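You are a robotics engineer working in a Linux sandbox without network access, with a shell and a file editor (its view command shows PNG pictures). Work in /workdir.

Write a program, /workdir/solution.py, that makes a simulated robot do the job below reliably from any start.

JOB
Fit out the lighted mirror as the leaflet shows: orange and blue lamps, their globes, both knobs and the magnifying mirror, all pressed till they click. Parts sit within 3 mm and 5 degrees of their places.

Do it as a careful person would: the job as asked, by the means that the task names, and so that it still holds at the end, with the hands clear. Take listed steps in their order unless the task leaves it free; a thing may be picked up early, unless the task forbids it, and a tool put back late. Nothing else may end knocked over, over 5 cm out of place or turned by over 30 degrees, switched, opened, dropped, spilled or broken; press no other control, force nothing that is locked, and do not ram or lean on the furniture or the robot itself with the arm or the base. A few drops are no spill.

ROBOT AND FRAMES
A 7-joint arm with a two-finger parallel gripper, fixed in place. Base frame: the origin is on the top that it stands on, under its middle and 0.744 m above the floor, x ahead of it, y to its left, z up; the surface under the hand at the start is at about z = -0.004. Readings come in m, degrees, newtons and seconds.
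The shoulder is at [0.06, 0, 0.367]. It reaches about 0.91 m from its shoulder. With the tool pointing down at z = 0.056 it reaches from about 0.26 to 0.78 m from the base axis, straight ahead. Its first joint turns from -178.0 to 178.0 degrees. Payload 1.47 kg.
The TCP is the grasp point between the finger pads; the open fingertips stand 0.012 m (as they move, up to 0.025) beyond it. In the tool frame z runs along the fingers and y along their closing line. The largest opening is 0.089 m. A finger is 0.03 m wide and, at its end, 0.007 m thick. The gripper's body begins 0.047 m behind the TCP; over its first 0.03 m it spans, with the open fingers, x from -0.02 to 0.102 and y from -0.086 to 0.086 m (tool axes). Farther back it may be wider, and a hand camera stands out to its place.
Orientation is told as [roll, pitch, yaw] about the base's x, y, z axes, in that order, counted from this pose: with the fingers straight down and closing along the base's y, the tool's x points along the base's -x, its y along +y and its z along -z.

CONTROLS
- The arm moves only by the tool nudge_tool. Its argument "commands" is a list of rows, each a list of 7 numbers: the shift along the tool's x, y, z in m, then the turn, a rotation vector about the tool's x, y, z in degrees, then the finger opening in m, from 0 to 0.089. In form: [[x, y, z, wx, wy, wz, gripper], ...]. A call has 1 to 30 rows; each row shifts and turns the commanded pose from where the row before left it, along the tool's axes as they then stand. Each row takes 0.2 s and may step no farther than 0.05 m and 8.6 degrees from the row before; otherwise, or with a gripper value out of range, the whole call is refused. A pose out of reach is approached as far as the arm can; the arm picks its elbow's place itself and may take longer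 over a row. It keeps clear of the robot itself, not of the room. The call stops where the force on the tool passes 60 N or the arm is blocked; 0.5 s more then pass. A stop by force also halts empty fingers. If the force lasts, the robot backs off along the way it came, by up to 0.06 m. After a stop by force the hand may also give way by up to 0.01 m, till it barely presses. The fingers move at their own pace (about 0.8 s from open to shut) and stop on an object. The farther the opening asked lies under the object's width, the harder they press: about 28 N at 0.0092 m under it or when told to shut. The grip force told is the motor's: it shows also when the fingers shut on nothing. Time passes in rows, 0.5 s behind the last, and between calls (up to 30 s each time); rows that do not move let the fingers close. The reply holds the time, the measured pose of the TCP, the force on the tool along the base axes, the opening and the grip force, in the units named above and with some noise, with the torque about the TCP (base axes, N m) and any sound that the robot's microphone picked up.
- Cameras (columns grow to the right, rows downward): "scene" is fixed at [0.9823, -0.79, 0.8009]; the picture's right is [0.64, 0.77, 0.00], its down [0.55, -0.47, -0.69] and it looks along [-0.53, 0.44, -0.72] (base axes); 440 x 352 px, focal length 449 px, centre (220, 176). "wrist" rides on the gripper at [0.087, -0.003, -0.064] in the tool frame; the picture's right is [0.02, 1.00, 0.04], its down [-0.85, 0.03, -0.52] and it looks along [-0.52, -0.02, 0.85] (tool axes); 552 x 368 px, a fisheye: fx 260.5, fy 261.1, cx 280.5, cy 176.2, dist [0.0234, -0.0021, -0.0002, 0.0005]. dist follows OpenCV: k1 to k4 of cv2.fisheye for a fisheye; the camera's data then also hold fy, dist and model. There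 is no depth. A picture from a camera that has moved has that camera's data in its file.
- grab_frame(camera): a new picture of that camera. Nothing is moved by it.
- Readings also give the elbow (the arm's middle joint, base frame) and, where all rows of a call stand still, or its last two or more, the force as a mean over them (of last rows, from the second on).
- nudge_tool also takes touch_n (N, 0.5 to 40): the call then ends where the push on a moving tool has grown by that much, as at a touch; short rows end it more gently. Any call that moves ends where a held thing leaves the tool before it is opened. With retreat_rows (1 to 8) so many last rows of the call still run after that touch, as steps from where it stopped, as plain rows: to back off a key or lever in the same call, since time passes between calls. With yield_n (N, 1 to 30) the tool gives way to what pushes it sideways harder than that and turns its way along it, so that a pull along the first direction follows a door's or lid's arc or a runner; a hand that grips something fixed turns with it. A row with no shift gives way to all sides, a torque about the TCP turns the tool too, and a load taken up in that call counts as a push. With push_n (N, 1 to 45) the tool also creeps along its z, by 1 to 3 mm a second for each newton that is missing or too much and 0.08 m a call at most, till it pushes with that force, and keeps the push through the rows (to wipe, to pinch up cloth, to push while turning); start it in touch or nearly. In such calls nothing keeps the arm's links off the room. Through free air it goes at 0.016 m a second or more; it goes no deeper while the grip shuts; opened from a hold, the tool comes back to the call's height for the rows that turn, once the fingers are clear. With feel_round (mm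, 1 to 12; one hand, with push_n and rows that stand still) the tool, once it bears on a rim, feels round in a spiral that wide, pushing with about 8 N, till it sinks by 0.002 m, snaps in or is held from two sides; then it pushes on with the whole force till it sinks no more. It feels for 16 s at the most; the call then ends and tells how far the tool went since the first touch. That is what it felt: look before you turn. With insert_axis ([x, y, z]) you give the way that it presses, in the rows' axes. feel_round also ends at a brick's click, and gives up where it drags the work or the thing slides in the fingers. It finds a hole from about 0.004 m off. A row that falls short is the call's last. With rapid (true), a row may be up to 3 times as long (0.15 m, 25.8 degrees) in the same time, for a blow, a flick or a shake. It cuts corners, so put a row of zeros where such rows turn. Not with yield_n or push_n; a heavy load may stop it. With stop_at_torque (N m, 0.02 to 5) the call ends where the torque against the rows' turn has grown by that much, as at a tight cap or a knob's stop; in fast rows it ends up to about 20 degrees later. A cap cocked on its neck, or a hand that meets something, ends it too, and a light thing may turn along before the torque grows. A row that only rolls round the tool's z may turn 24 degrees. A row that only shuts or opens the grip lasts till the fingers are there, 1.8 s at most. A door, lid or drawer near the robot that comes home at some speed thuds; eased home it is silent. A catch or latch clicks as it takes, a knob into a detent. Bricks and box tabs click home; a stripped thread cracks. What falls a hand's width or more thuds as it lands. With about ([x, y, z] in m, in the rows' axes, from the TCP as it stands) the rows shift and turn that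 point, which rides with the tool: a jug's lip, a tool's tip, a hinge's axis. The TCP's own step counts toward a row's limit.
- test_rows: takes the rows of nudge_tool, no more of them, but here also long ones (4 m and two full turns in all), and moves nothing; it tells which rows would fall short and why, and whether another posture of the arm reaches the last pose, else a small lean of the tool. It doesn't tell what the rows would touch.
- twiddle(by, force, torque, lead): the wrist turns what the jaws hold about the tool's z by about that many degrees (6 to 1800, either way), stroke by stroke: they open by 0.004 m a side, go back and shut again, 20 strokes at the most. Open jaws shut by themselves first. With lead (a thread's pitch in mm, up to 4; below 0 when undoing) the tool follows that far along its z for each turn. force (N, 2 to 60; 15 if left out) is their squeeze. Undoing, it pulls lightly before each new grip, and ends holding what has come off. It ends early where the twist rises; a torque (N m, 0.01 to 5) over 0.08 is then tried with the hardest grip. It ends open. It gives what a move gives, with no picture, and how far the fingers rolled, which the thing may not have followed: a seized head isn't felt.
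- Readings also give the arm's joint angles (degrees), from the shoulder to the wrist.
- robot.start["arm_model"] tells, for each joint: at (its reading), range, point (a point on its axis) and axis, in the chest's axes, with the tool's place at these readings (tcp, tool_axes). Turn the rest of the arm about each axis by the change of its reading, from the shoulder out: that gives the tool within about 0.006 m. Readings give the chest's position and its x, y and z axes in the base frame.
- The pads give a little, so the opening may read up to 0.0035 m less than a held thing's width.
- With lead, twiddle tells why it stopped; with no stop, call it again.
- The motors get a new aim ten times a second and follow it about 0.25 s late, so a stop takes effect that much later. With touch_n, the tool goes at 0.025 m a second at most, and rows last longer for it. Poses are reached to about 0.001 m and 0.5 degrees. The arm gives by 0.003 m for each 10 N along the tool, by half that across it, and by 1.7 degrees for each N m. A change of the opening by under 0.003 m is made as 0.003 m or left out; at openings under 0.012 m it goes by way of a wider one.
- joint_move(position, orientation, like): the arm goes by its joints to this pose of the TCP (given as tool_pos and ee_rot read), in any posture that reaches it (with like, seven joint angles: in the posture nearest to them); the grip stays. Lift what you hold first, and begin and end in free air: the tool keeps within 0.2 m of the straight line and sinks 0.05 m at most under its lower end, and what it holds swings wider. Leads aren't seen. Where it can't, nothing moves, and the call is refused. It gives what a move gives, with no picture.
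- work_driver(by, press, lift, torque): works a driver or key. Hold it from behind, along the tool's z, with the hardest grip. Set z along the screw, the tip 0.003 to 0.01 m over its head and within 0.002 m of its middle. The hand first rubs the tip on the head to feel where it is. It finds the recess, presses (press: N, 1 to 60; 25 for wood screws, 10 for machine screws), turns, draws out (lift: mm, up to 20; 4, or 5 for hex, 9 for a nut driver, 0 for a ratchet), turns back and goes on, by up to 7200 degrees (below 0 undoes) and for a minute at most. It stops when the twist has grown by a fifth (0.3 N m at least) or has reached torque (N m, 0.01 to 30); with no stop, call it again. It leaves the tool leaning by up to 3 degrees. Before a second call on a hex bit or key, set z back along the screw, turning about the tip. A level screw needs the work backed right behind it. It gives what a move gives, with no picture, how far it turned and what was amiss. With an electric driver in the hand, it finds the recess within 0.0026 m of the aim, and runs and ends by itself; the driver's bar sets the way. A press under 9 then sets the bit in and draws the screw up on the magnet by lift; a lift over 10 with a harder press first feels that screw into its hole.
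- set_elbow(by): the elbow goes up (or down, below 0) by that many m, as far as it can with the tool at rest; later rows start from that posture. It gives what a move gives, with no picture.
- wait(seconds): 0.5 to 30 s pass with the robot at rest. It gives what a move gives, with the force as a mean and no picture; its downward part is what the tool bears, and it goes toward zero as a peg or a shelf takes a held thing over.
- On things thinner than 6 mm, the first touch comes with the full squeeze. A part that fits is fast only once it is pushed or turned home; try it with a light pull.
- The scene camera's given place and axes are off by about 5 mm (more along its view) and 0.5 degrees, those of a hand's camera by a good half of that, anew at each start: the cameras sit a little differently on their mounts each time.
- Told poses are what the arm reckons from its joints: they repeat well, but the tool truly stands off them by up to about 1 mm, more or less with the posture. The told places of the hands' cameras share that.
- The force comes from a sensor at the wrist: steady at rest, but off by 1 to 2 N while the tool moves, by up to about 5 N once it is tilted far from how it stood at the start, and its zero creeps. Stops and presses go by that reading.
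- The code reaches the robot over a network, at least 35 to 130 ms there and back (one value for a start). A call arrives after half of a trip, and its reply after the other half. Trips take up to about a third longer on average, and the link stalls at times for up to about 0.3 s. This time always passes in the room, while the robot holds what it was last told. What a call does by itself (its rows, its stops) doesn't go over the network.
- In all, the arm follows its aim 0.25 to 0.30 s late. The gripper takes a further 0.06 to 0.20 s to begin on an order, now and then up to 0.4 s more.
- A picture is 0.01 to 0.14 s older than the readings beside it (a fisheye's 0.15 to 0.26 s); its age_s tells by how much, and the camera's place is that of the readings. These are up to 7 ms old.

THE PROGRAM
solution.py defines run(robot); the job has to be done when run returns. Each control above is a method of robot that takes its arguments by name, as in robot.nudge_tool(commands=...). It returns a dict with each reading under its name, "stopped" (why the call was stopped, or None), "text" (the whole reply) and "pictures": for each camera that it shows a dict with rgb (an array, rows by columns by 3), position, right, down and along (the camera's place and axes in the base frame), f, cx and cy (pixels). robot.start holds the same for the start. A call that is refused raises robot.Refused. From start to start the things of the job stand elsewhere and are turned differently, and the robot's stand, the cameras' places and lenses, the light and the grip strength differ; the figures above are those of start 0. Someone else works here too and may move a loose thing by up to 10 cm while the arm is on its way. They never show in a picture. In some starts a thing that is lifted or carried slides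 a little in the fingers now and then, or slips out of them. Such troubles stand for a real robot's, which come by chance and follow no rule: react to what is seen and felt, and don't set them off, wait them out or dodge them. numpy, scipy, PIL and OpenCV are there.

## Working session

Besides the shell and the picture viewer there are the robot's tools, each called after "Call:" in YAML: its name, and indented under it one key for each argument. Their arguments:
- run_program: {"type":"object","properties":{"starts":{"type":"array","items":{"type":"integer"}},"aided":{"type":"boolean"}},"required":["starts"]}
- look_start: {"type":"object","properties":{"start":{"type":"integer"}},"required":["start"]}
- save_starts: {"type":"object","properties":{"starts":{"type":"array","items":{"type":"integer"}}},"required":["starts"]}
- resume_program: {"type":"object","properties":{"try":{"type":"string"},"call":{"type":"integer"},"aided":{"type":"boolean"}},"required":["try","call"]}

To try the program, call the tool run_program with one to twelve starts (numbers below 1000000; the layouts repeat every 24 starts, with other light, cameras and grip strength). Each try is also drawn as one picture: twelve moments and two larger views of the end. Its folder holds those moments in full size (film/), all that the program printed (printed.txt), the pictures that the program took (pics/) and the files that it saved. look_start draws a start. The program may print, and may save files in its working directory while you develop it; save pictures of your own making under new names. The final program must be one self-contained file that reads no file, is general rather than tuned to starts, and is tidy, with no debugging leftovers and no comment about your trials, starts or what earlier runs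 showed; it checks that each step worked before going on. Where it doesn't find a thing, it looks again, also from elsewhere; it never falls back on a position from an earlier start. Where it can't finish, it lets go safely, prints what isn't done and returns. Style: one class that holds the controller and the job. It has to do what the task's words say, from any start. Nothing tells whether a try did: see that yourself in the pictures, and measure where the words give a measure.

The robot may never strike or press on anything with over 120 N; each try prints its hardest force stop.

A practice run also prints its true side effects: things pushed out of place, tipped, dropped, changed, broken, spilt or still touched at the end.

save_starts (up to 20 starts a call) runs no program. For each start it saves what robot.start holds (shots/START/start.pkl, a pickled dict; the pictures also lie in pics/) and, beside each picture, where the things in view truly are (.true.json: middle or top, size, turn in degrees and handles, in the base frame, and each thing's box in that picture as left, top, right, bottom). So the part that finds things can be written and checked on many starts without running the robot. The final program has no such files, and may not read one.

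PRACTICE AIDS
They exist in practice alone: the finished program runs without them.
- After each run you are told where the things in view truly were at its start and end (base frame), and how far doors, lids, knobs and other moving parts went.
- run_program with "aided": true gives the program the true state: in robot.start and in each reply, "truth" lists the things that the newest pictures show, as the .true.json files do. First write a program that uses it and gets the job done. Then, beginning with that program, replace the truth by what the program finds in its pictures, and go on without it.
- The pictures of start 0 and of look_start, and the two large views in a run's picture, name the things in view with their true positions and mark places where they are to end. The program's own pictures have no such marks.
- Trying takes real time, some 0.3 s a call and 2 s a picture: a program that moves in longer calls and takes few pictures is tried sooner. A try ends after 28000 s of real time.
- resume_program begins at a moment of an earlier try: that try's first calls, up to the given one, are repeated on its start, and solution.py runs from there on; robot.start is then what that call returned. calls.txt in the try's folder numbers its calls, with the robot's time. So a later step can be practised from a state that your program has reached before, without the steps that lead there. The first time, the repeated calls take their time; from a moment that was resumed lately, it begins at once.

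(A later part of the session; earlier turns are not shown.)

```bash
cd /workdir && wc -l src/*.py && cat src/f_job.py
```

```text
  137 src/a_head.py
  130 src/b_see.py
  110 src/c_frame.py
  137 src/d_parts.py
  108 src/e_arm.py
  553 src/f_job.py
 1175 total


class Fitter:
    """The controller and the job. A step that goes wrong raises RuntimeError and is tried anew."""

    def __init__(self, robot):
        self.robot, self.arm = robot, arm_model(robot.start)
        self.opening, self.held, self.clicked, self.leeway, self.lenience = WIDE_OPEN, None, False, 0, 0
        self.mount, self.frame, self.mat, self.table = np.zeros(6), None, None, 0.3
        self.cloud, self.parts, self.done, self.misses = np.empty((0, 3)), [], [], []
        self.note(robot.start)
        self.lost_at, self.free_force = self.pos, self.force

    # ---- Moving

    def note(self, reply):
        self.pos, self.joints, self.force = (np.array(reply[key]) for key in ("tool_pos", "joint angles", "ft_force"))
        self.rot = Rotation.from_euler("xyz", reply["ee_rot"], degrees=True).as_matrix() @ FINGERS_DOWN
        self.gap, self.stopped = reply["finger_gap"], reply["stopped"]
        self.clicked |= any(sound in str(reply.get("heard")) for sound in ("snap", "click"))
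        if self.held and self.gap < 4 * MM:
            self.held, self.lost_at = None, self.pos
            raise RuntimeError("the part has left the fingers")

    def nudge(self, shift, rot=None, pace=0.03, **options):
        """Shift the tool in a straight line while it turns to rot; tells whether it was stopped."""
        twist = Rotation.from_matrix(np.eye(3) if rot is None else self.rot.T @ rot).as_rotvec(degrees=True)
        count = min(30, int(max(norm(shift) / pace, norm(twist) / 6)) + 1)
        rows = [[*shift @ self.rot @ turn(twist, i / count) / count, *twist / count, self.opening]
                for i in range(count)]
        self.note(self.robot.nudge_tool(commands=np.array(rows).tolist(), **options))
        return bool(self.stopped)

    def grip(self, opening):
        self.opening = opening
        self.nudge(np.zeros(3))

    def lower(self, pos, rot, slow):
        """Go down to pos, the last of the way slowly, till the tool touches something; tells whether it did."""
        return (self.nudge(pos + slow * UP - self.pos, rot, 4 * MM, touch_n=4)
                or self.nudge(pos - self.pos, rot, MM, touch_n=3))

    def swing(self, joints):
        """Move by the joints, or along the same way in short shifts if that is refused; tells whether it got there."""
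        *between, (pos, rot) = zip(*forward(self.arm, np.linspace(self.joints, joints, 4)[1:])[:2])
        if norm(pos - self.pos) < 2 * MM and abs(joints - self.joints).max() < 3:
            return True
        try:
            angles = Rotation.from_matrix(rot @ FINGERS_DOWN).as_euler("xyz", degrees=True)
            self.note(self.robot.joint_move(position=pos.tolist(), orientation=angles.tolist(), like=joints.tolist()))
        except self.robot.Refused:
            for stop, stop_rot in between + [(pos, rot)]:
                if self.nudge(stop - self.pos, stop_rot) or norm(stop - self.pos) > 0.01:
                    break
        if self.stopped:
            raise RuntimeError(f"the arm was stopped: {self.stopped}")
        return norm(pos - self.pos) < 0.01

    def travel(self, goal):
        """Go to a planned pose's hover by the lowest clear way; tells whether the arm got there."""
        obstacles, routes = self.obstacles(), []
        seeds = np.linspace(self.joints, goal.joints, int(abs(goal.joints - self.joints).max() / 50) + 2)
        arc, rots = forward(self.arm, seeds)[:2]
        for lift, way in product((0, 0.02, 0.04, 0.07, 0.12, 0.2, 0.3), (np.linspace(arc[0], arc[-1], len(arc)), arc)):
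            raised = np.maximum(way, [-9, -9, min(arc[0, 2], arc[-1, 2]) + lift])
            stops = inverse(self.arm, raised, rots, seeds)[0].clip(seeds - 50, seeds + 50)
            route = np.vstack([self.joints, stops, goal.joints])
            path = np.concatenate(np.linspace(route[:-1], route[1:], 16, axis=1))
            room = self.room_along(path, obstacles)
            needed = np.minimum(*(room[end] - 2 * MM + abs(path - path[end]).max(1) * MM / 2 for end in (0, -1)))
            routes.append(((room - needed.clip(max=12 * MM)).min(), room.min() - needed.min(), lift, route))
            if routes[-1][0] >= 0:
                break
        _, spare, _, route = max(routes, key=lambda option: option[0] - option[2] / 50)
        return spare > -8 * MM and all(self.swing(joints) for joints in route[1:])

    # ---- Knowing what is where

    def seat(self, seat, height):
        return self.frame.pos + self.frame.rot @ [*seat, height] * self.frame.scale * MM

    def standing(self, kind, seat, foot):
        return Record(kind=kind, middle=self.seat(seat, foot + SIZES[kind][0] / 2), axis=UP)

    def fixtures(self):
        """The sockets, pins and fitted parts on the frame, and the holder rings on the mat."""
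        if not self.mat:
            return []
        steps = [("socket", seat, 0) for seat in WARM + COOL] + [("pin", seat, 0) for seat in (DIMMER, TONE, SWIVEL)]
        rings = self.mat.pos + np.c_[HOLDERS, np.full(8, 6)] @ self.mat.rot.T * self.frame.scale * MM
        return ([self.standing(*step) for step in steps + self.done]
                + [Record(kind="holder", middle=middle, axis=UP) for middle in rings])

    def shell(self, parts):
        return cKDTree(np.concatenate([surface(part, self.frame.scale) for part in parts]))

    def ground(self, points, margin=0):
        """The height of the table, mat, frame or robot's pedestal under points; the margin is in mm."""
        height = np.full(points.shape[:-1], self.table)
        for slab, box in ((self.mat, MAT), (self.frame, BORDER)) if self.mat else ():
            height[within((points - slab.pos) @ slab.rot / (self.frame.scale * MM), box, margin)] = slab.pos[2]
        return np.where(within(points / MM, PEDESTAL), np.maximum(height, PEDESTAL_TOP), height)

    def grounded(self, points):
        return level(points) + self.ground(points)[..., None] * UP

    def obstacles(self, without=None):
        """Rows of point and radius that cover everything that stands on the ground."""
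        balls = [(*self.arm.points[0, :2], z, 0.075) for z in np.arange(0.1, 0.45, 0.04)]
        balls += [(*POST, z, 0.07) for z in np.arange(0.1, 0.8, 0.04)]
        under = np.concatenate([self.cloud - depth * UP for depth in np.arange(0, 0.3, 0.03)])
        under = under[under[:, 2] > self.table + 0.01]
        shells = [surface(part, self.frame.scale) for part in self.fixtures() + self.parts if part is not without]
        if self.mat:
            corners = np.array([self.seat((BORDER[i], BORDER[j]), 0) for i, j in ((0, 2), (0, 3), (1, 3), (1, 2))])
            shells += list(np.linspace(corners, np.roll(corners, 1, 0), 40))
        return np.vstack([balls, np.c_[under, 0.003 + 0.07 * (under[:, 2] - self.table)],
                          *(np.c_[shell, np.zeros(len(shell))] for shell in shells)])

    def hand_room(self, pose, obstacles):
        """The hand's clearance in a pose; the pads may graze the ground."""
        middles, halves = hand_boxes(pose.gap)
        points = pose.pos + (middles[:, None] + halves[:, None] * LATTICE) @ pose.rot.T
        heights = (points[..., 2] - (self.ground(points, 1.5) + self.ground(points, 4)) / 2).min(1)
        return min(heights[:2].min() + 3.5 * MM, heights[2:].min(), hand_distance(pose, obstacles))

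    def arm_room(self, joints, obstacles):
        """The clearance of the wrist and forearm in each of these postures."""
        tcp, rot, points, _ = forward(self.arm, joints)
        middles = np.r_[[tcp - 0.19 * rot[:, :, 2], tcp - 0.245 * rot[:, :, 2]],
                        np.linspace(points[:, 5], points[:, 3], 6)]
        apart, nearest = cKDTree(obstacles[:, :3]).query(middles)
        room = np.minimum(apart - obstacles[nearest, 3], middles[..., 2] - self.ground(middles, 30))
        return (room.T - [0.045, 0.05, 0.065, 0.055, 0.055, 0.06, 0.06, 0.07]).min(1)

    def room_along(self, joints, obstacles):
        """The clearance of the arm, the hand and what it holds in each of these postures."""
        room, tree = self.arm_room(joints, obstacles), cKDTree(obstacles[:, :3])
        load = surface(self.held, self.frame.scale) if self.held else np.zeros((1, 3))
        for i, (pos, rot) in enumerate(zip(*forward(self.arm, joints)[:2])):
            points = pos + load @ rot.T
            room[i] = min(room[i], self.hand_room(Record(pos=pos, rot=rot, gap=round(self.gap, 3)), obstacles),
                          tree.query(points, distance_upper_bound=0.02)[0].min(),
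                          (points[:, 2] - self.ground(points)).min())
        return room

    def rank(self, poses, obstacles, enough, least, hover=HOVER):
        """The poses that are in reach and have the least clearance or more, best first."""
        poses = [Record(**vars(pose), room=self.hand_room(pose, obstacles)) for pose in poses]
        poses = [pose for pose in poses if pose.room >= least]
        if not poses:
            return []
        pos, rot = np.array([pose.pos for pose in poses]), np.array([pose.rot for pose in poses])
        joints, reached = postures(self.arm, pos, rot)
        above, also = inverse(self.arm, pos + hover * UP, rot, joints)
        for pose, pose.joints, room in zip(poses, above, np.where(reached & also, self.arm_room(joints, obstacles), -1)):
            pose.room = min(pose.room, room)
            pose.cost += 4 * max(0, 1 - pose.room / enough) + abs(pose.joints - self.joints).sum() / 500
            pose.cost += (pose.joints[[2, 4, 6]] / [60, 120, 200]) ** 4 @ np.ones(3)
            pose.cost += 3 * sum(norm(pose.pos - miss.pos) < 0.015 and np.trace(pose.rot.T @ miss.rot) > 2.85
                                 for miss in self.misses)
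        return sorted((pose for pose in poses if pose.room >= least), key=lambda pose: pose.cost)

    def approach(self, poses):
        """Travel to the first of these ranked poses that the arm can get to, and give it."""
        for pose in poses[:4]:
            if self.travel(pose):
                self.free_force = self.force
                return pose
            self.misses.append(pose)
        raise RuntimeError("no clear pose is in reach")

    # ---- Looking

    def shoot(self):
        self.note(self.robot.wait(seconds=0.5))
        picture = self.robot.grab_frame(camera="wrist")["pictures"]["wrist"]
        return remount(make_shot(picture, self.pos, self.rot, round(self.gap, 3)), self.mount)

    def look_at(self, point, distance, shifts, yaws=range(0, 360, 30), pitch=5):
        """Shots of a point from above: one, and one more after each level shift along the tool's x and y."""
        if not self.held and self.opening < WIDE_OPEN:
            self.grip(WIDE_OPEN)
        ways, obstacles = np.cumsum([(0, 0, 0)] + [(*shift, 0) for shift in shifts], 0), self.obstacles()
        poses = []
        for yaw, lean, farther in product(yaws, (0, 12, -12, 25, -25, 38), (1, 1.3, 1.7)):
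            rot = tool(yaw, pitch + lean)
            middle = point - rot @ (CAMERA + distance * farther * GAZE)
            stops = middle + (ways - ways.mean(0)) @ tool(yaw, 0).T
            if all(self.hand_room(Record(pos=pos, rot=rot, gap=WIDE_OPEN), obstacles) > 0.012 for pos in stops[1:]):
                poses.append(Record(pos=stops[0], rot=rot, gap=WIDE_OPEN, stops=stops,
                                    cost=abs(lean) / 15 + 5 * farther))
        pose = self.approach(self.rank(poses, obstacles, 0.02, 0.012, hover=0))
        shots = [self.shoot()]
        for stop in pose.stops[1:]:
            self.nudge(stop - self.pos)
            shots.append(self.shoot())
        return shots

    def fit_frame(self, shots, pos, rot, shift=6):
        """The frame as the shots show it near a guess, or None."""
        pos, rot, score = fit(shots, lambda eye: frame_edges(eye, self.done), pos, rot, self.frame.scale,
                              motions([shift * EX, shift * EY], [shift / 3 * UP]))
        return Record(pos=pos, rot=rot, scale=self.frame.scale) if score > 0.55 else None

    def check_frame(self):
        """Measure the frame's place anew, from farther off first if it has moved."""
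        for distance in (0.28, 0.4, 0.28, 0.55, 0.28):
            shots = self.look_at(self.frame.pos, distance, [])
            seen = (self.fit_frame(shots, self.frame.pos, self.frame.rot)
                    or self.fit_frame(shots, *match_frame(shots[0], self.frame.pos[2])[:2]))
            self.frame = seen or self.frame
            if seen and distance < 0.3:
                return
        raise RuntimeError("the mirror frame isn't to be seen")

    def map_room(self, triples):
        """Keep the highest point in each small column of whatever else stands about; on the mat, it must show twice."""
        self.table = self.frame.pos[2] - (THICKNESS + MAT_THICKNESS) * self.frame.scale * MM
        sightings = [raised_points(triple, self.table) for triple in triples]
        points = np.concatenate(sightings)
        points = points[~within(points / MM, PEDESTAL, 15) & (points[:, 2] > self.table + 0.015)]
        points = points[~within((points - self.frame.pos) @ self.frame.rot / MM, BORDER, 15)]
        twice = sum(cKDTree(seen).query(points, distance_upper_bound=0.02)[0] < 0.02 for seen in sightings) > 1
        points = points[(self.ground(points, 15) == self.table) | (twice & (points[:, 2] > self.table + 0.06))]
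        points = points[np.argsort(-points[:, 2])]
        points = points[np.unique(points[:, :2] // 0.012, axis=0, return_index=True)[1]]
        self.cloud = points[cKDTree(points).query_ball_point(points, 0.035, return_length=True) > 3]

    def scan(self, shots, point, radius):
        """Renew what is known of the loose parts within a radius of a point."""
        grid = self.grounded(plane(point, radius + 0.03, 1.5 * MM))
        taken = [part.middle for part in self.fixtures()] + list(self.cloud[self.cloud[:, 2] > self.table + 0.065])
        apart = cKDTree(level(np.array(taken))).query(level(grid), distance_upper_bound=0.01)[0]
        allowed = (norm(level(grid - point)) < radius) & (apart > 5 * MM) & (grid[..., 2] < PEDESTAL_TOP)
        known = [part for part in self.parts if norm(level(part.middle - point)) < radius]
        found = find_parts(shots, grid, allowed, known, self.frame.scale, self.ground, self.fixtures(), self.lenience)
        self.parts = found + [part for part in self.parts if norm(level(part.middle - point)) > radius / 2
                              and not any(overlap(part, new, self.frame.scale) for new in found)]
        explained = self.shell(self.fixtures() + found).query(self.cloud)[0] < 0.025
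        self.cloud = self.cloud[~explained | (self.cloud[:, 2] > self.table + 0.06)]
        return found

    def wanted(self, kind):
        """The likeliest loose parts of a kind, at most as many as are still to be fitted."""
< truncated lines 254-277 >
...0, -50, 50]), pitch)
        self.frame.pos, self.frame.rot, _ = fit(shots[3:], lambda eye: frame_edges(eye, []), pos, rot, 1,
                                                motions(5 * np.eye(3), [2 * UP]))
        face = self.seat((0, 80), 0)
        for doubt in (25 * MM, 4 * MM):
            face[2] = self.feel_top(face, doubt)
            self.nudge(HOVER * UP)
        self.mount, self.frame = calibrate(shots, self.frame, face[2])
        triples = [[remount(shot, self.mount) for shot in triple] for triple in triples]
        self.map_room(triples)
        for spot in NEAR:
            with suppress(RuntimeError):
                triples.append(self.look_at(self.seat(spot, -THICKNESS), 0.3, [(0, 0.04), (0.04, -0.04)]))
        self.mat = find_mat([triple[0] for triple in triples], self.frame)
        self.map_room(triples)
        self.scan(sum(triples[3:], []), self.seat((0, 50), 0), 0.55)

    def search(self, point, pitch=5):
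        with suppress(RuntimeError):
            self.scan(self.look_at(self.grounded(point), 0.27, AROUND, pitch=pitch), point, 0.2)

    def inspect(self, part):
        """A part as measured from close by and the shots of it, or None if no view shows it."""
        for pitch in np.roll(PITCHES, -self.failures(part)):
            with suppress(RuntimeError):
                shots = self.look_at(part.middle, 0.175, AROUND, pitch=pitch)
                self.parts = [other for other in self.parts if other is not part] + [part]
                for seen in self.scan(shots, part.middle, 0.11):
                    if seen.kind == part.kind and norm(seen.middle - part.middle) < 0.02:
                        return seen, shots
        self.lost_at = part.middle
        self.search(part.middle)
        return None

    def locate(self, kind):
        """Inspect the next part of a kind. The table is searched if need be, ever more leniently."""
        places = sorted((self.seat(place, 0) for place in EVERYWHERE), key=lambda place: norm(place - self.lost_at))
        checked = []
        for (sweep, pitch), place in product(enumerate(PITCHES), places):
            while parts := [part for part in self.wanted(kind)
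                            if sum(norm(part.middle - spot) < 0.015 for spot in checked) <= sweep + 1]:
                part = min(parts, key=lambda part: self.failures(part) + norm(part.middle - self.frame.pos))
                checked.append(part.middle)
                if sighting := self.inspect(part):
                    return sighting
            self.lenience = max(self.lenience, 0.045 * sweep)
            self.search(place, pitch)
        raise LookupError(f"no {kind} is to be found")

    def failures(self, part):
        return sum(norm(level(miss.pos + 0.02 * miss.rot[:, 2] - part.middle)) < 0.025 for miss in self.misses)

    # ---- Handling

    def plan_grasps(self, part, least):
        obstacles = self.obstacles(without=part)
        obstacles = obstacles[norm(level(obstacles[:, :3] - part.middle)) < 0.4]
        return self.rank(grasps(part, self.frame.scale, self.ground(part.middle)), obstacles, 4 * MM, least)

    def plan_insertion(self, held, step, obstacles, least):
        """Ranked poses that put a held part into its seat, with room for the fingers both shut and opened."""
        poses = [pose for pose in placings(held, self.standing(*step).middle + 1.3 * MM * UP, UP)
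                 if self.hand_room(Record(pos=pose.pos + 2 * MM * UP, rot=pose.rot, gap=held.width), obstacles) > least]
        return self.rank(poses, obstacles, 6 * MM, least)

    def direct(self, poses, step, least):
        """The best of these grasps with which the part can go straight to its seat, as a list."""
        obstacles = self.obstacles()
        for pose in poses:
            if pose.held.axis[2] < -0.35 and pose.cost < 7 and self.plan_insertion(pose.held, step, obstacles, least):
                return [pose]
        return []

    def take(self, pos, rot, held):
        """Go down to a part, pinch it and lift it; tells whether it came."""
        opening = self.opening
        self.lower(pos, rot, 6 * MM)
        if norm(self.pos - pos) > 3 * MM:
            raise RuntimeError("the fingers didn't get down to the part")
        self.grip(0)
        if abs(self.gap - held.width) > 4 * MM:
            self.grip(opening)
            raise RuntimeError("the fingers didn't close on the part")
        self.held = held
        held.middle = held.middle + (pos - self.pos) @ self.rot * [1, 0, 1]
        if not self.lift():
            self.release(opening)
        return bool(self.held)

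    def lift(self):
        """Lift the held part unless it holds fast; tells whether it came."""
        weight = min(self.force[2], self.free_force[2])
        self.nudge(12 * MM * UP, pace=3 * MM)
        if self.force[2] < weight - 3:
            self.nudge(-11 * MM * UP, pace=2 * MM)
            return False
        self.nudge((HOVER - 12 * MM) * UP, pace=0.015)
        return True

    def pick(self, step):
        """Take up a part for the step; tells whether it is held so that it can go straight to its seat."""
        part, shots = self.locate(step[0])
        poses = self.plan_grasps(part, (1 - 2 * self.failures(part)) * MM)
        direct = self.direct(poses, step, MM) or self.direct(poses, step, min(MM, 3 * MM - self.leeway))
        poses.sort(key=lambda pose: pose.cost + 6 * pose.held.axis[2])
        self.misses.append((direct + poses + [Record(pos=part.middle, rot=np.eye(3))])[0])
        if not poses:
            raise RuntimeError("there is no room for the fingers")
        self.grip(self.misses[-1].gap)
        pose = self.approach(self.misses[-1:])
        shot, scale = self.shoot(), self.frame.scale
        across = axes_along(unit(part.middle - shot.pos)).T[:2]
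        seen = fit_part([shot], part.kind, part.middle, part.axis, scale, 1.5 * across)
        if seen.score < 0.35 or norm(seen.middle - part.middle) > 4 * MM:
            raise RuntimeError("the part isn't where it was")
        seen = fit_part(shots + [shot], part.kind, part.middle, part.axis, scale, [EX, EY])
        if not self.take(pose.pos + level(seen.middle - part.middle), pose.rot, pose.held):
            raise RuntimeError("the part doesn't come loose")
        self.misses.pop()
        self.parts = [other for other in self.parts if other is not part]
        return bool(direct)

    def release(self, gap):
        part, self.held = in_room(self.held, self.pos, self.rot), None
        self.grip(gap)
        self.nudge(HOVER * UP, pace=0.015)
        return part

    def lay_down(self, step):
        """Put the held part on a free spot, turned so that it can be taken straight to its seat from there."""
        obstacles, kind = self.obstacles(), self.held.kind
        spots = self.grounded(plane(self.mat.pos, 0.4, 0.025).reshape(-1, 3))
        spots = spots[(self.ground(spots, 35) == self.mat.pos[2]) & (self.ground(spots, -30) == self.mat.pos[2])]
        free = cKDTree(obstacles[:, :2]).query(spots[:, :2])[0]
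        merit = free.clip(0, 0.06) - 0.04 * norm(spots - self.pos) - 0.3 * (abs(norm(spots) - 0.53) - 0.12).clip(0)
        rests = [] if "lamp" in kind else [(UP, 0), (UP, 7 * MM)]
        rests += [(turn(UP, yaw) @ turn(EY, tilt) @ UP, drop) for (tilt, drop), yaw in product(
            ((44 if kind == "magnifier" else 90, 0), (95, 7 * MM), (115, 0)), range(0, 360, 30))]
        rests.append((FINGERS_DOWN @ self.held.axis, 7 * MM))
        choices = []
        for spot, (axis, drop) in product(spots[np.argsort(-merit)[:24:4]], rests):
            part = Record(kind=kind, middle=spot + rest_height(kind, axis, self.frame.scale) * UP, axis=axis)
            poses = self.rank(placings(self.held, part.middle + drop * UP, axis), obstacles, 4 * MM, MM)
            choices += poses[:1]
            if poses and self.direct([pose for pose in self.plan_grasps(part, 3 * MM) if pose.cost < 3.5], step, MM):
                choices = poses[:1] + choices
                break
        pose = self.approach(choices)
        self.lower(pose.pos - 2 * MM * UP, pose.rot, 10 * MM)
        if self.pos[2] > pose.pos[2] + 8 * MM:
            self.cloud = np.vstack([self.cloud, self.grounded(self.pos) + 0.03 * UP])
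            raise RuntimeError("something lies where the part was to be put down")
        self.parts.append(self.release(pose.gap))

    def hover_over(self, step):
        """Bring the held part over its seat, making sure that the frame is still there; gives the pose."""
        pose = self.approach(self.plan_insertion(self.held, step, self.obstacles(), -MM - self.leeway))
        seen = self.fit_frame([self.shoot()], self.frame.pos, self.frame.rot, 2)
        if seen and norm(seen.pos - self.frame.pos) < 3 * MM:
            return pose
        self.check_frame()
        return self.approach(self.plan_insertion(self.held, step, self.obstacles(), -MM - self.leeway))

    def set_in(self, step):
        """Lower the held part into its seat, dabbing about for the hole; gives how far it then is from home."""
        (_, seat, foot), rot = step, self.hover_over(step).rot
        home = self.standing(*step).middle - rot @ self.held.middle
        rim = (SIZES["socket" if seat in WARM + COOL else "pin"][0] - foot) * self.frame.scale * MM
        places = plane(home, 4.5 * MM, 0.3 * MM).reshape(-1, 3)
        # The odds of each place of the hole, for each rise of its rim and width of its bevel, in mm.
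        rises, bevels = np.array(list(product(np.linspace(-2, 2, 11), (0, 1.2, 2)))).T[..., None]
        odds = np.exp(-(norm(places - home) / MM + abs(rises)) / 1.2)
        self.clicked = False
        for _ in range(24):
            aim = places[odds.sum(0).argmax()]
            if not self.lower(aim + (rim - 2.5 * MM) * UP, rot, 7 * MM) or self.pos[2] < home[2] + rim - 1.5 * MM:
                self.nudge((home[2] - 6 * MM - self.pos[2]) * UP, pace=1.2 * MM, touch_n=10)
            proud = self.pos[2] - home[2]
            if proud < 0.55 * rim or self.clicked:
                return proud
            off = norm(level(places - self.pos)) / MM
            misfit = (proud - rim) / MM - rises + 1.6 * (bevels - off).clip(0)
            odds = odds * (0.02 + (off / 0.7).clip(0, 1) ** 4) / (1 + 4 * misfit ** 2)
            self.nudge(max(2 * MM, rim + 3 * MM - proud) * UP)
        raise RuntimeError("the part doesn't go into its seat")

    def find_catch(self, steps):
        """Set the held part into that of these seats where its catch bears, which shows in its standing higher."""
        heights, step = {}, steps[0]
        while True:
            again, heights[step] = step in heights, self.set_in(step)
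            untried = [other for other in steps if other not in heights]
            best = untried[0] if untried and np.ptp([*heights.values()]) < 0.8 * MM else max(heights, key=heights.get)
            if self.clicked or again or best == step or not self.lift():
                return step
            step = best

    def feel_top(self, top, doubt):
        """Touch a point from above with the shut fingers; gives the height at which they touched."""
        self.grip(0)
        poses = [Record(pos=top - tool(yaw, 0) @ UP * fingertip(0), rot=tool(yaw, 0), gap=0, cost=0)
                 for yaw in range(0, 360, 15)]
        pose = self.approach(self.rank(poses, self.obstacles(), 0.01, -0.01))
        if not self.lower(pose.pos - doubt * UP, pose.rot, 2 * doubt):
            raise RuntimeError("nothing is under the fingers")
        return self.pos[2] - fingertip(0)

    def press(self, step):
        """Press a part from above, ever harder, till it clicks; tells whether it did."""
        kind, seat, foot = step
        top = self.seat(seat, foot + SIZES[kind][0])
        if self.feel_top(top, 5 * MM) > top[2] + 5 * MM:
            self.nudge(0.03 * UP)
            return False
        zero, outward = self.force, unit(level(self.pos))
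        for _ in range(16):
            push = self.force - zero
            if self.clicked or push[2] > 48:
                break
            sink = min(4 * MM, (54 - push[2]) / 2500)
            self.nudge(level(push) / 4000 - sink * (UP + outward / 2), pace=1.5 * MM)
        self.nudge((0.03 + max(0, push[2]) / 2000) * UP + outward * max(0, push[2]) / 4000)
        return self.clicked

    def fasten(self, steps):
        """Click the held part into one of these seats and give that step. Where it won't click, it comes out again."""
        while steps:
            step = self.find_catch(steps)
            hold, held = Record(pos=self.pos, rot=self.rot, gap=self.held.width + 9 * MM, cost=0), self.held
            self.release(hold.gap)
            if self.press(step):
                return step
            self.grip(hold.gap)
            self.approach(self.rank([hold], self.obstacles(), 4 * MM, -0.01))
            if not self.take(hold.pos, hold.rot, held):
                return step
            steps = [other for other in steps if other != step]
        raise RuntimeError("the part doesn't click")

    def recover(self, step):
        """After something went wrong: put down what the hand holds, or else see what lies under the hand."""
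        for _ in range(3):
            with suppress(RuntimeError):
                self.nudge(max(0.01, self.frame.pos[2] + 0.1 - self.pos[2]) * UP, pace=0.015)
                if self.held:
                    self.lay_down(step)
                else:
                    self.search(self.pos)
                return

    def fit_next(self):
        """Fit the next part of the leaflet; a globe may go on any of the lamps."""
        steps = [step for step in STEPS if step not in self.done]
        kind, self.lenience = steps[0][0], 0
        steps = [step for step in steps if step[0] == "globe"] if kind == "globe" else steps[:1]
        for attempt in range(16):
            self.leeway = attempt * MM
            try:
                self.check_frame()
                if self.held or self.pick(steps[0]):
                    self.done.append(self.fasten(steps))
                    return
                self.lay_down(steps[0])
            except RuntimeError as trouble:
                print(f"Trouble with the {kind}: {trouble}.")
                self.recover(steps[0])
        raise RuntimeError(f"the {kind} couldn't be fitted")

    def run(self):
        try:
            self.survey()
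            for _ in STEPS:
                self.fit_next()
            print("All parts are fitted.")
        except (RuntimeError, LookupError, self.robot.Refused) as trouble:
            print(f"Stopped: {trouble}. Not fitted: {', '.join(step[0] for step in STEPS if step not in self.done)}.")
        if self.held:
            with suppress(RuntimeError):
                self.lower(self.grounded(self.pos), None, 0.03)
                self.release(self.gap + 0.01)
        self.nudge(HOVER * UP)


def run(robot):
    Fitter(robot).run()
```

```bash
cd /workdir && ls runs/035_start36 && head -c 6000 runs/035_start36/printed.txt && cat seg.sh && wc -l runs/035_start36/log.txt
```

```text
calls.txt
film
film.png
log.pkl
log.txt
pics
printed.txt
solution.py
Trouble with the orange lamp: the part has left the fingers.
Trouble with the orange lamp: the fingers didn't close on the part.
Trouble with the orange lamp: the part doesn't go into its seat.
Trouble with the orange lamp: the part doesn't go into its seat.
Trouble with the orange lamp: the part doesn't go into its seat.
Trouble with the orange lamp: the part doesn't go into its seat.
Trouble with the orange lamp: the part doesn't go into its seat.
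Trouble with the orange lamp: the part doesn't go into its seat.
Trouble with the orange lamp: the part doesn't go into its seat.
Trouble with the orange lamp: the part doesn't go into its seat.
Trouble with the orange lamp: the part doesn't go into its seat.
Trouble with the orange lamp: the part doesn't go into its seat.
Trouble with the orange lamp: the part doesn't go into its seat.
Trouble with the orange lamp: the part doesn't go into its seat.
Trouble with the orange lamp: the part doesn't go into its seat.
Trouble with the orange lamp: the part doesn't go into its seat.
Stopped: the orange lamp couldn't be fitted. Not fitted: orange lamp, orange lamp, orange lamp, orange lamp, blue lamp, blue lamp, blue lamp, blue lamp, globe, globe, globe, globe, globe, globe, globe, globe, red knob, black knob, magnifier.
calls 1572 secs 3733
#!/bin/bash
# seg.sh RUN FROM TO [all] : log between calls, without the noise
awk -v a=$2 -v b=$3 '$1>=a && $1<=b' /workdir/runs/$1/log.txt | if [ -n "$4" ]; then grep -v " shot [0-9]*$\|< approach\|< look_at"; else grep -v " shot [0-9]*$\|< approach\|< look_at\| \. joint\| \. nudge"; fi | sed -E 's/^ *([0-9]+) +[0-9]+ +/\1 /; s/ +/ /g' | cut -c1-150
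2181 runs/035_start36/log.txt
```

```bash
cd /workdir && sed -n 250,280p src/f_job.py && cat src/a_head.py
```

```text
        """Look over the table from high up, place by place, till the frame shows; gives its position and axes."""
        self.nudge(max(0, 0.42 - self.pos[2]) * UP)
        for reach, bearing in product((0.52, 0.62, 0.42), (-30, -55, -5, 20, 45)):
            with suppress(RuntimeError):
                shots = self.look_at(turn(UP, bearing) @ EX * reach, 0.55, [], [bearing + 180], pitch=22)
                pos, rot, score = match_frame(shots[0], 0.03)
                if score > 0.65:
                    return pos, rot
        raise RuntimeError("the mirror frame isn't to be found")

    def survey(self):
        """Find the frame and the things round it, calibrate the camera, and take stock of the parts."""
        pos, rot = self.find_frame()
        self.frame = Record(pos=pos, rot=rot, scale=1)
        triples = [self.look_at(self.seat(spot, 0), 0.52, [(0, 0.045), (0.045, -0.045)], pitch=22)
                   for spot in ((250, 230), (0, 300), (-300, 260))]
        self.map_room(triples)
        shots = [triple[0] for triple in triples]
        for yaw, pitch in ((180, 20), (290, 5), (180, -10), (70, 35)):
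            shots += self.look_at(pos, 0.27, [], heading(pos) + yaw + np.array([0, -20, 20, -50, 50]), pitch)
        self.frame.pos, self.frame.rot, _ = fit(shots[3:], lambda eye: frame_edges(eye, []), pos, rot, 1,
                                                motions(5 * np.eye(3), [2 * UP]))
        face = self.seat((0, 80), 0)
        for doubt in (25 * MM, 4 * MM):
            face[2] = self.feel_top(face, doubt)
            self.nudge(HOVER * UP)
        self.mount, self.frame = calibrate(shots, self.frame, face[2])
        triples = [[remount(shot, self.mount) for shot in triple] for triple in triples]
        self.map_room(triples)
        for spot in NEAR:
            with suppress(RuntimeError):
"""Fit out the lighted mirror: lamps, globes, knobs and the magnifying mirror."""
from contextlib import suppress
from functools import lru_cache
from itertools import product
from types import SimpleNamespace as Record

import cv2
import numpy as np
from scipy import ndimage
from scipy.optimize import least_squares
from scipy.spatial import cKDTree
from scipy.spatial.transform import Rotation

MM = 0.001
EX, EY, UP = np.eye(3)
LATTICE = np.array(list(product(np.linspace(-1, 1, 4), repeat=3)))
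FINGERS_DOWN = np.diag([-1.0, 1.0, -1.0])
WIDE_OPEN = 0.089
HOVER = 0.05
CAMERA, GAZE = np.array([0.087, -0.003, -0.064]), np.array([-0.375, 0, 0.927])
PEDESTAL, PEDESTAL_TOP, POST = (-200, 150, -145, 290), 0.115, (-0.145, 0.18)

# How the red, green and blue of a material stand out from grey surroundings.
TINTS = dict(air=(0, 0, 0), glass=(0, 0, 0), steel=(0, 0, 0), white=(0.15, 0.15, 0.15),
             brass=(0.5, 0.4, -0.9), orange=(0.9, 0, -0.9), blue=(-0.9, 0, 0.9), red=(0.9, -0.5, -0.4),
             slate=(-0.25, -0.2, 0.05), black=(-0.3, -0.2, -0.15))

# Round things as stacks of tubes: (from, to, inner radius, outer radius, material), in mm at unit scale.
LAMP_FOOT = [(0, 9.7, 0, 4.6, "steel"), (9.7, 16.2, 0, 7.2, "white")]
SHAPES = {
    "orange lamp": LAMP_FOOT + [(16.2, 31.8, 0, 6.8, "orange"), (31.8, 34.8, 0, 4.8, "orange")],
    "blue lamp": LAMP_FOOT + [(16.2, 31.8, 0, 6.8, "blue"), (31.8, 34.8, 0, 4.8, "blue")],
    "globe": [(0, 10.4, 11.5, 14, "brass")],
    "red knob": [(0, 15.6, 0, 11.3, "red")],
    "black knob": [(0, 15.6, 0, 11.3, "black")],
    "magnifier": [(0, 12.2, 0, 9.5, "brass"), (12.2, 20.7, 0, 23, "brass"), (20.7, 20.8, 0, 20.6, "glass")],
    "socket": [(0, 1.5, 0, 15.8, "brass"), (1.5, 9.4, 0, 10.9, "brass"), (9.4, 9.7, 5.35, 10.3, "slate"),
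               (9.4, 9.6, 0, 5.35, "black")],
    "pin": [(0, 11, 0, 2.6, "brass")],
}
BALL_AT, BALL_RADIUS, BALL_TINT = 23, 16.8, (-0.8, 0.3, 1.2)

# Length and greatest radius of the things that lie about.
SIZES = {"orange lamp": (34.8, 7.2), "blue lamp": (34.8, 7.2), "globe": (42, 18.3), "red knob": (16, 11.6),
         "black knob": (16, 11.6), "magnifier": (21, 23), "holder": (12, 7.8), "socket": (9.7, 10.9), "pin": (12, 3)}

# The tilts at which a part tends to come to rest, each with a handicap for how unlikely it is.
LEANING = 0.075
RESTS = dict(lamp={0: 0.1, 65: LEANING, 90: 0, 115: LEANING}, globe={0: -0.04, 80: 0.01, 91: 0},
             knob={0: -0.04, 90: 0}, magnifier={0: 0, 44: 0, 90: 0, 180: 0})

# Where along a part the pads may take it, best first, and how far below that point they reach, in mm.
GRIPS = dict(lamp=((27, 30, 23, 17), (7, 4)), globe=((23, 28), (11, 6)), knob=((10, 14), (7, 2)),
             magnifier=((16.5,), (9, 3)))

# The spots that give things away from above, plainest first: kind, material, inner and outer radius,
# the spot's place along the thing's axis, the least likeness that is worth a fit, and the least score of that fit.
SPOTS = [("red knob", "red", 0, 11, 8, 0.4, 0.86), ("orange lamp", "orange", 0, 8, 25, 0.45, 0.6),
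         ("blue lamp", "blue", 0, 8, 25, 0.45, 0.6), ("magnifier", "brass", 19, 23, 16, 0.22, 0.68),
         ("globe", "brass", 11, 14, 5, 0.12, 0.66), ("black knob", "black", 0, 11, 8, 0.3, 0.76),
         ("globe", "brass", 0, 9, 6, 0.35, 0.66), ("magnifier", "brass", 0, 18, 15, 0.3, 0.68)]

# Bounds on log(red / green) and log(green / blue) in the middle of a full spot.
HUES = dict(red=((0.45, -0.4), (2, 0.35)), orange=((0.18, 0.38), (1, 2)), blue=((-1.2, -0.8), (-0.2, -0.1)),
            black=((-0.17, -0.3), (0.17, 0.1)), brass=((-0.05, 0.18), (0.32, 1)))

# The mirror frame, from the middle of its face: x to the right, y toward its top, in mm at unit scale.
BORDER, GLASS = (-134.5, 134.5, -120, 120), (-76, 76, -68.5, 61.5)
THICKNESS = 24.8
WARM = [(-106, 91.5), (106, 91.5), (-106, -43.1), (106, -43.1)]
COOL = [(-35.5, 91.5), (35.5, 91.5), (-106, 24.2), (106, 24.2)]
DIMMER, TONE, SWIVEL = (-81.4, -90.4), (-18.8, -90.5), (58.4, -94.8)

# The mat that the kit lies on, from its middle.
MAT, MAT_THICKNESS = (-327.5, 327.5, -158.5, 158.5), 8
HOLDERS = list(product((192.6, 240.4, 288), (-119, -66, -13)))[:-1]

# Where the table is looked at, in the frame's axes, and the camera's shifts between the shots of one place.
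NEAR = [(x * way, y) for way, y in ((1, -130), (-1, 40), (1, 210)) for x in range(-360, 361, 180)]
EVERYWHERE = list(product(range(-600, 601, 200), (-220, -20, 180, 360)))
AROUND = [(0, 0.11), (-0.05, -0.055)]

# The hand's pitch for a first, second and third look: steep views suffer from sheen, slanted ones from cover.
PITCHES = (-2, 15, -14)

# The leaflet's steps: part, seat, and the height of the part's foot over the face when it is home.
STEPS = ([("orange lamp", seat, 0) for seat in WARM] + [("blue lamp", seat, 0) for seat in COOL]
         + [("globe", seat, 2) for seat in sorted(WARM + COOL, reverse=True)]
         + [("red knob", TONE, 0), ("black knob", DIMMER, 0), ("magnifier", SWIVEL, 0)])


def unit(v):
    return v / (np.linalg.norm(v, axis=-1, keepdims=True) + 1e-12)


def norm(v):
    return np.linalg.norm(v, axis=-1)


def level(v):
    """The horizontal part of a vector."""
    return v * [1, 1, 0]


def turn(axis, degrees):
    return Rotation.from_rotvec(np.asarray(axis) * np.radians(degrees)).as_matrix()


def heading(v):
    return np.degrees(np.arctan2(v[1], v[0]))


def within(xy, box, margin=0):
    return ((xy[..., :2] + margin > box[::2]) & (xy[..., :2] - margin < box[1::2])).all(-1)


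def tool(yaw, pitch):
    """Tool axes: the wrist leans toward the heading yaw by pitch, which lifts the camera on the far side."""
    return turn(UP, yaw) @ turn(EY, pitch) @ FINGERS_DOWN


def fingertip(gap):
    """How far the fingertips stand beyond the TCP at this opening."""
    return MM * np.interp(gap / MM, [0, 15, 30, 45, 60, 75, 89], [24.3, 25, 24.7, 23.6, 20.8, 17, 12.2])


@lru_cache(maxsize=None)
def hand_boxes(gap):
    """Middles and half sizes, in tool axes, of the boxes that make up the hand; the pads come first."""
    y, z = gap / MM / 2, fingertip(gap) / MM
    finger = [(-15, 15, y, y + 7, z - 42, z), (-9, 9, y + 7, y + 14, z - 52, z - 10),
              (-13, 13, y, y + 30, z - 70, z - 46), (-15, 15, 0, min(y + 52, 86), -95, z - 62)]
    boxes = [(a, b, side * c, side * d, e, f) for a, b, c, d, e, f in finger for side in (1, -1)]
    boxes += [(-22, 30, -54, 54, -100, -47), (-40, 40, -54, 54, -170, -90), (-60, -35, -25, 25, -123, -86),
              (30, 100, -8, 8, -105, -76), (82, 106, -16, 16, -85, -57), (100, 118, -16, 16, -95, -72)]
    ends = np.array(boxes).reshape(-1, 3, 2) * MM
    return ends.mean(2), np.ptp(ends, axis=2) / 2
```

```bash
cd /workdir && ./seg.sh 035_start36 60 260 | head -120
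```

```text
61 > feel_top [ 315.1 -421.7 28.9] 0.025
62 > approach [pose[ 315.1 -421.7 53.2] yaw30 pitch0 roll0 gap0 cost0.4 room20.0..24]
65 < feel_top 0.0271
66 > feel_top [ 315.1 -421.7 27.1] 0.004
67 > approach [pose[ 315.1 -421.7 51.4] yaw30 pitch0 roll0 gap0 cost0.1 room20.0..24]
69 < feel_top 0.0271
70 > map_room [[shot19, shot22, shot25], [shot28, shot31, shot34], [shot37, shot40, shot43]]
70 > look_at [ 447.1 -823.2 1.8] 0.3 [[0, 0.04], [0.04, -0.04]]
71 > approach [pose[ 406.9 -732.9 199.9] yaw-240 pitch29 roll0 gap89 cost7.1 room20.0..17]
81 > look_at [ 483.6 -643.1 1.8] 0.3 [[0, 0.04], [0.04, -0.04]]
81 > approach [pose[ 466.8 -593.3 214. ] yaw-240 pitch17 roll0 gap89 cost6.1 room20.0..59]
92 > look_at [ 520.2 -463. 1.8] 0.3 [[0, 0.04], [0.04, -0.04]]
92 > approach [pose[ 525.8 -452.1 217.3] yaw-240 pitch5 roll0 gap89 cost5.1 room20.0..128]
101 > look_at [ 556.7 -283. 1.8] 0.3 [[0, 0.04], [0.04, -0.04]]
101 > approach [pose[ 556.1 -270.7 217.3] yaw-210 pitch5 roll0 gap89 cost5.2 room20.0..162]
110 > look_at [ 593.2 -102.9 1.8] 0.3 [[0, 0.04], [0.04, -0.04]]
110 > approach [pose[586.6 -92.5 217.3] yaw-180 pitch5 roll0 gap89 cost5.1 room20.0..168]
119 > look_at [423.1 -68.4 1.8] 0.3 [[0, 0.04], [0.04, -0.04]]
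119 > approach [pose[416.5 -58.1 217.3] yaw-180 pitch5 roll0 gap89 cost5.2 room20.0..179]
128 > look_at [ 386.6 -248.5 1.8] 0.3 [[0, 0.04], [0.04, -0.04]]
128 > approach [pose[ 386.1 -236.2 217.3] yaw-210 pitch5 roll0 gap89 cost5.1 room20.0..178]
137 > look_at [ 350.1 -428.5 1.8] 0.3 [[0, 0.04], [0.04, -0.04]]
137 > approach [pose[ 355.7 -417.7 217.3] yaw-240 pitch5 roll0 gap89 cost5.1 room20.0..168]
147 > look_at [ 313.6 -608.6 1.8] 0.3 [[0, 0.04], [0.04, -0.04]]
147 > approach [pose[ 319.2 -597.7 217.3] yaw-240 pitch5 roll0 gap89 cost5.2 room20.0..117]
156 > look_at [ 277. -788.7 1.8] 0.3 [[0, 0.04], [0.04, -0.04]]
156 > approach [pose[ 260.2 -738.9 214. ] yaw-240 pitch17 roll0 gap89 cost5.9 room20.0..34]
165 > look_at [ 107. -754.2 1.8] 0.3 [[0, 0.04], [0.04, -0.04]]
165 > approach [pose[ 174.4 -703.3 194.2] yaw-150 pitch-20 roll0 gap89 cost7.1 room20.0..33]
176 > look_at [ 143.5 -574.1 1.8] 0.3 [[0, 0.04], [0.04, -0.04]]
176 > approach [pose[ 136.9 -563.8 217.3] yaw-180 pitch5 roll0 gap89 cost5.3 room19.8..85]
186 > look_at [ 180. -394. 1.8] 0.3 [[0, 0.04], [0.04, -0.04]]
186 > approach [pose[ 173.4 -383.7 217.3] yaw-180 pitch5 roll0 gap89 cost5.2 room20.0..131]
195 > look_at [ 216.5 -214. 1.8] 0.3 [[0, 0.04], [0.04, -0.04]]
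195 > approach [pose[ 223.1 -224.3 217.3] yaw0 pitch5 roll0 gap89 cost5.8 room20.0..113]
208 > look_at [253.1 -33.9 1.8] 0.3 [[0, 0.04], [0.04, -0.04]]
208 > approach [pose[302.9 -17.1 214. ] yaw30 pitch17 roll0 gap89 cost6.4 room20.0..100]
218 > map_room [[shot19, shot22, shot25]..18]
218 > scan [shot75..45] [ 340.1 -426.5 27.1] 0.55
218 red knob@[ 336.4 -198.1 9.9] ax[ 0 0 100] s0.95 l0.00
218 globe@[ 506.4 -674.9 23.2] ax[ 0 0 100] s0.92 l0.00
218 globe@[ 355. -646.5 23.2] ax[ 0 0 100] s0.91 l0.00
218 globe@[ 421.4 -635.8 23.2] ax[ 0 0 100] s0.89 l0.00
218 magnifier@[ 302.6 -240. 12.5] ax[ 0 0 100] s0.89 l0.00
218 globe@[ 312.3 -734.6 23.2] ax[ 0 0 100] s0.87 l0.00
218 orange lamp@[ 534.7 -136.7 9.1] ax[ 38 -92 0] s0.86 l0.00
218 orange lamp@[ 349.1 -113.3 9.1] ax[-92 39 0] s0.85 l0.00
218 orange lamp@[ 261.1 -114.6 9.1] ax[84 54 0] s0.85 l0.00
218 orange lamp@[ 486.9 -154. 9.1] ax[-86 -52 0] s0.85 l0.00
218 blue lamp@[260.4 -19.3 1. ] ax[-97 -26 0] s0.85 l0.00
218 black knob@[454.3 -86.4 9.9] ax[ 0 0 100] s0.92 l0.00
218 globe@[ 229.9 -399. 23.2] ax[ 0 0 100] s0.83 l0.00
218 blue lamp@[ 392.7 -100.7 9.1] ax[-100 -8 0] s0.82 l0.00
218 globe@[ 276.6 -586.9 23.2] ax[ 0 0 100] s0.80 l0.00
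218 globe@[ 142.7 -755.8 11.9] ax[18 97 17] s0.80 l0.00
218 blue lamp@[310. -7. 1.] ax[-82 58 0] s0.79 l0.00
218 blue lamp@[521.6 -67.4 1. ] ax[ 7 100 0] s0.79 l0.00
218 globe@[ 182.9 -656.6 15. ] ax[ 0 0 100] s0.78 l0.00
218 < frame [ 390.1 -436.6 27.1] 78.5 1.021 [-2. -1.3 -1.9 -1.3 0.2 -3.3]
218 > fit_next
218 > check_frame
218 > look_at [ 390.1 -436.6 27.1] 0.28 []
218 > approach [pose[ 387.8 -434.5 223.5] yaw29 pitch5 roll0 gap89 cost5.5 room20.0..170]
222 fit fit_frame [-0.5 -0. 0. ] 0.0deg s0.91
222 > pick [orange lamp, [-106, 91.5], 0]
222 > locate orange lamp
222 > look_at [ 486.9 -154. 9.1] 0.175 [[0, 0.11], [-0.05, -0.055]]
222 > approach [pose[ 532.5 -178.9 108. ] yaw59 pitch-2 roll0 gap89 cost5.2 room20.0..213]
231 > scan [shot225, shot228, shot231] [ 486.9 -154. 9.1] 0.11
231 orange lamp@[ 486.7 -154. 9.1] ax[-86 -51 0] s0.87 l0.00
231 orange lamp@[ 534.1 -136.7 9.1] ax[ 36 -93 0] s0.85 l0.00
231 black knob@[453.9 -86.7 9.9] ax[ 0 0 100] s0.93 l0.00
231 blue lamp@[ 392.4 -101.1 9.1] ax[-100 -8 0] s0.83 l0.00
231 blue lamp@[522.3 -68.8 6.1] ax[ -9 90 -42] s0.62 l0.00
231 < locate [orange lamp@[ 486.7 -154. 9.1] ax[-86 -51 0] s0.87 l0.00, [shot225, shot228, shot231]]
232 > approach [pose[ 473.5 -154.9 35.2] yaw30 pitch-24 roll-12 gap26 cost6.7 room1.4]
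236 fit fit_part [ 0.1 -0.1 0.1] 0.0deg s0.82
236 fit fit_part [ 0. -0. 0.] 0.0deg s0.88
236 > take [ 473.6 -154.9 35.2] arr orange lamp@[ 0.6 0. 29.2] ax[ 91 0 -42] s0.00 l0.00
241 < take True
241 < pick True
241 > fasten [[orange lamp, [-106, 91.5], 0]]
241 > find_catch [[orange lamp, [-106, 91.5], 0]]
241 > set_in [orange lamp, [-106, 91.5], 0]
241 > hover_over [orange lamp, [-106, 91.5], 0]
241 > approach [pose[ 302.3 -517.3 58.2] yaw15 pitch65 roll0 gap22 cost3.4 room2.8..6]
248 fit fit_frame [ 0.6 -0.3 0. ] 0.1deg s0.91
248 < hover_over pose[ 302.3 -517.3 58.2] yaw15 pitch65 roll0 gap22 cost3.4 room2.8
251 ! set_in the part has left the fingers
251 ! find_catch the part has left the fingers
251 ! fasten the part has left the fingers
251 > recover [orange lamp, [-106, 91.5], 0]
252 > look_at [ 302.5 -516.5 27.1] 0.27 [[0, 0.11], [-0.05, -0.055]]
253 > approach [pose[ 315.8 -568.8 213.9] yaw29 pitch5 roll0 gap89 cost5.4 room20.0..154]
```

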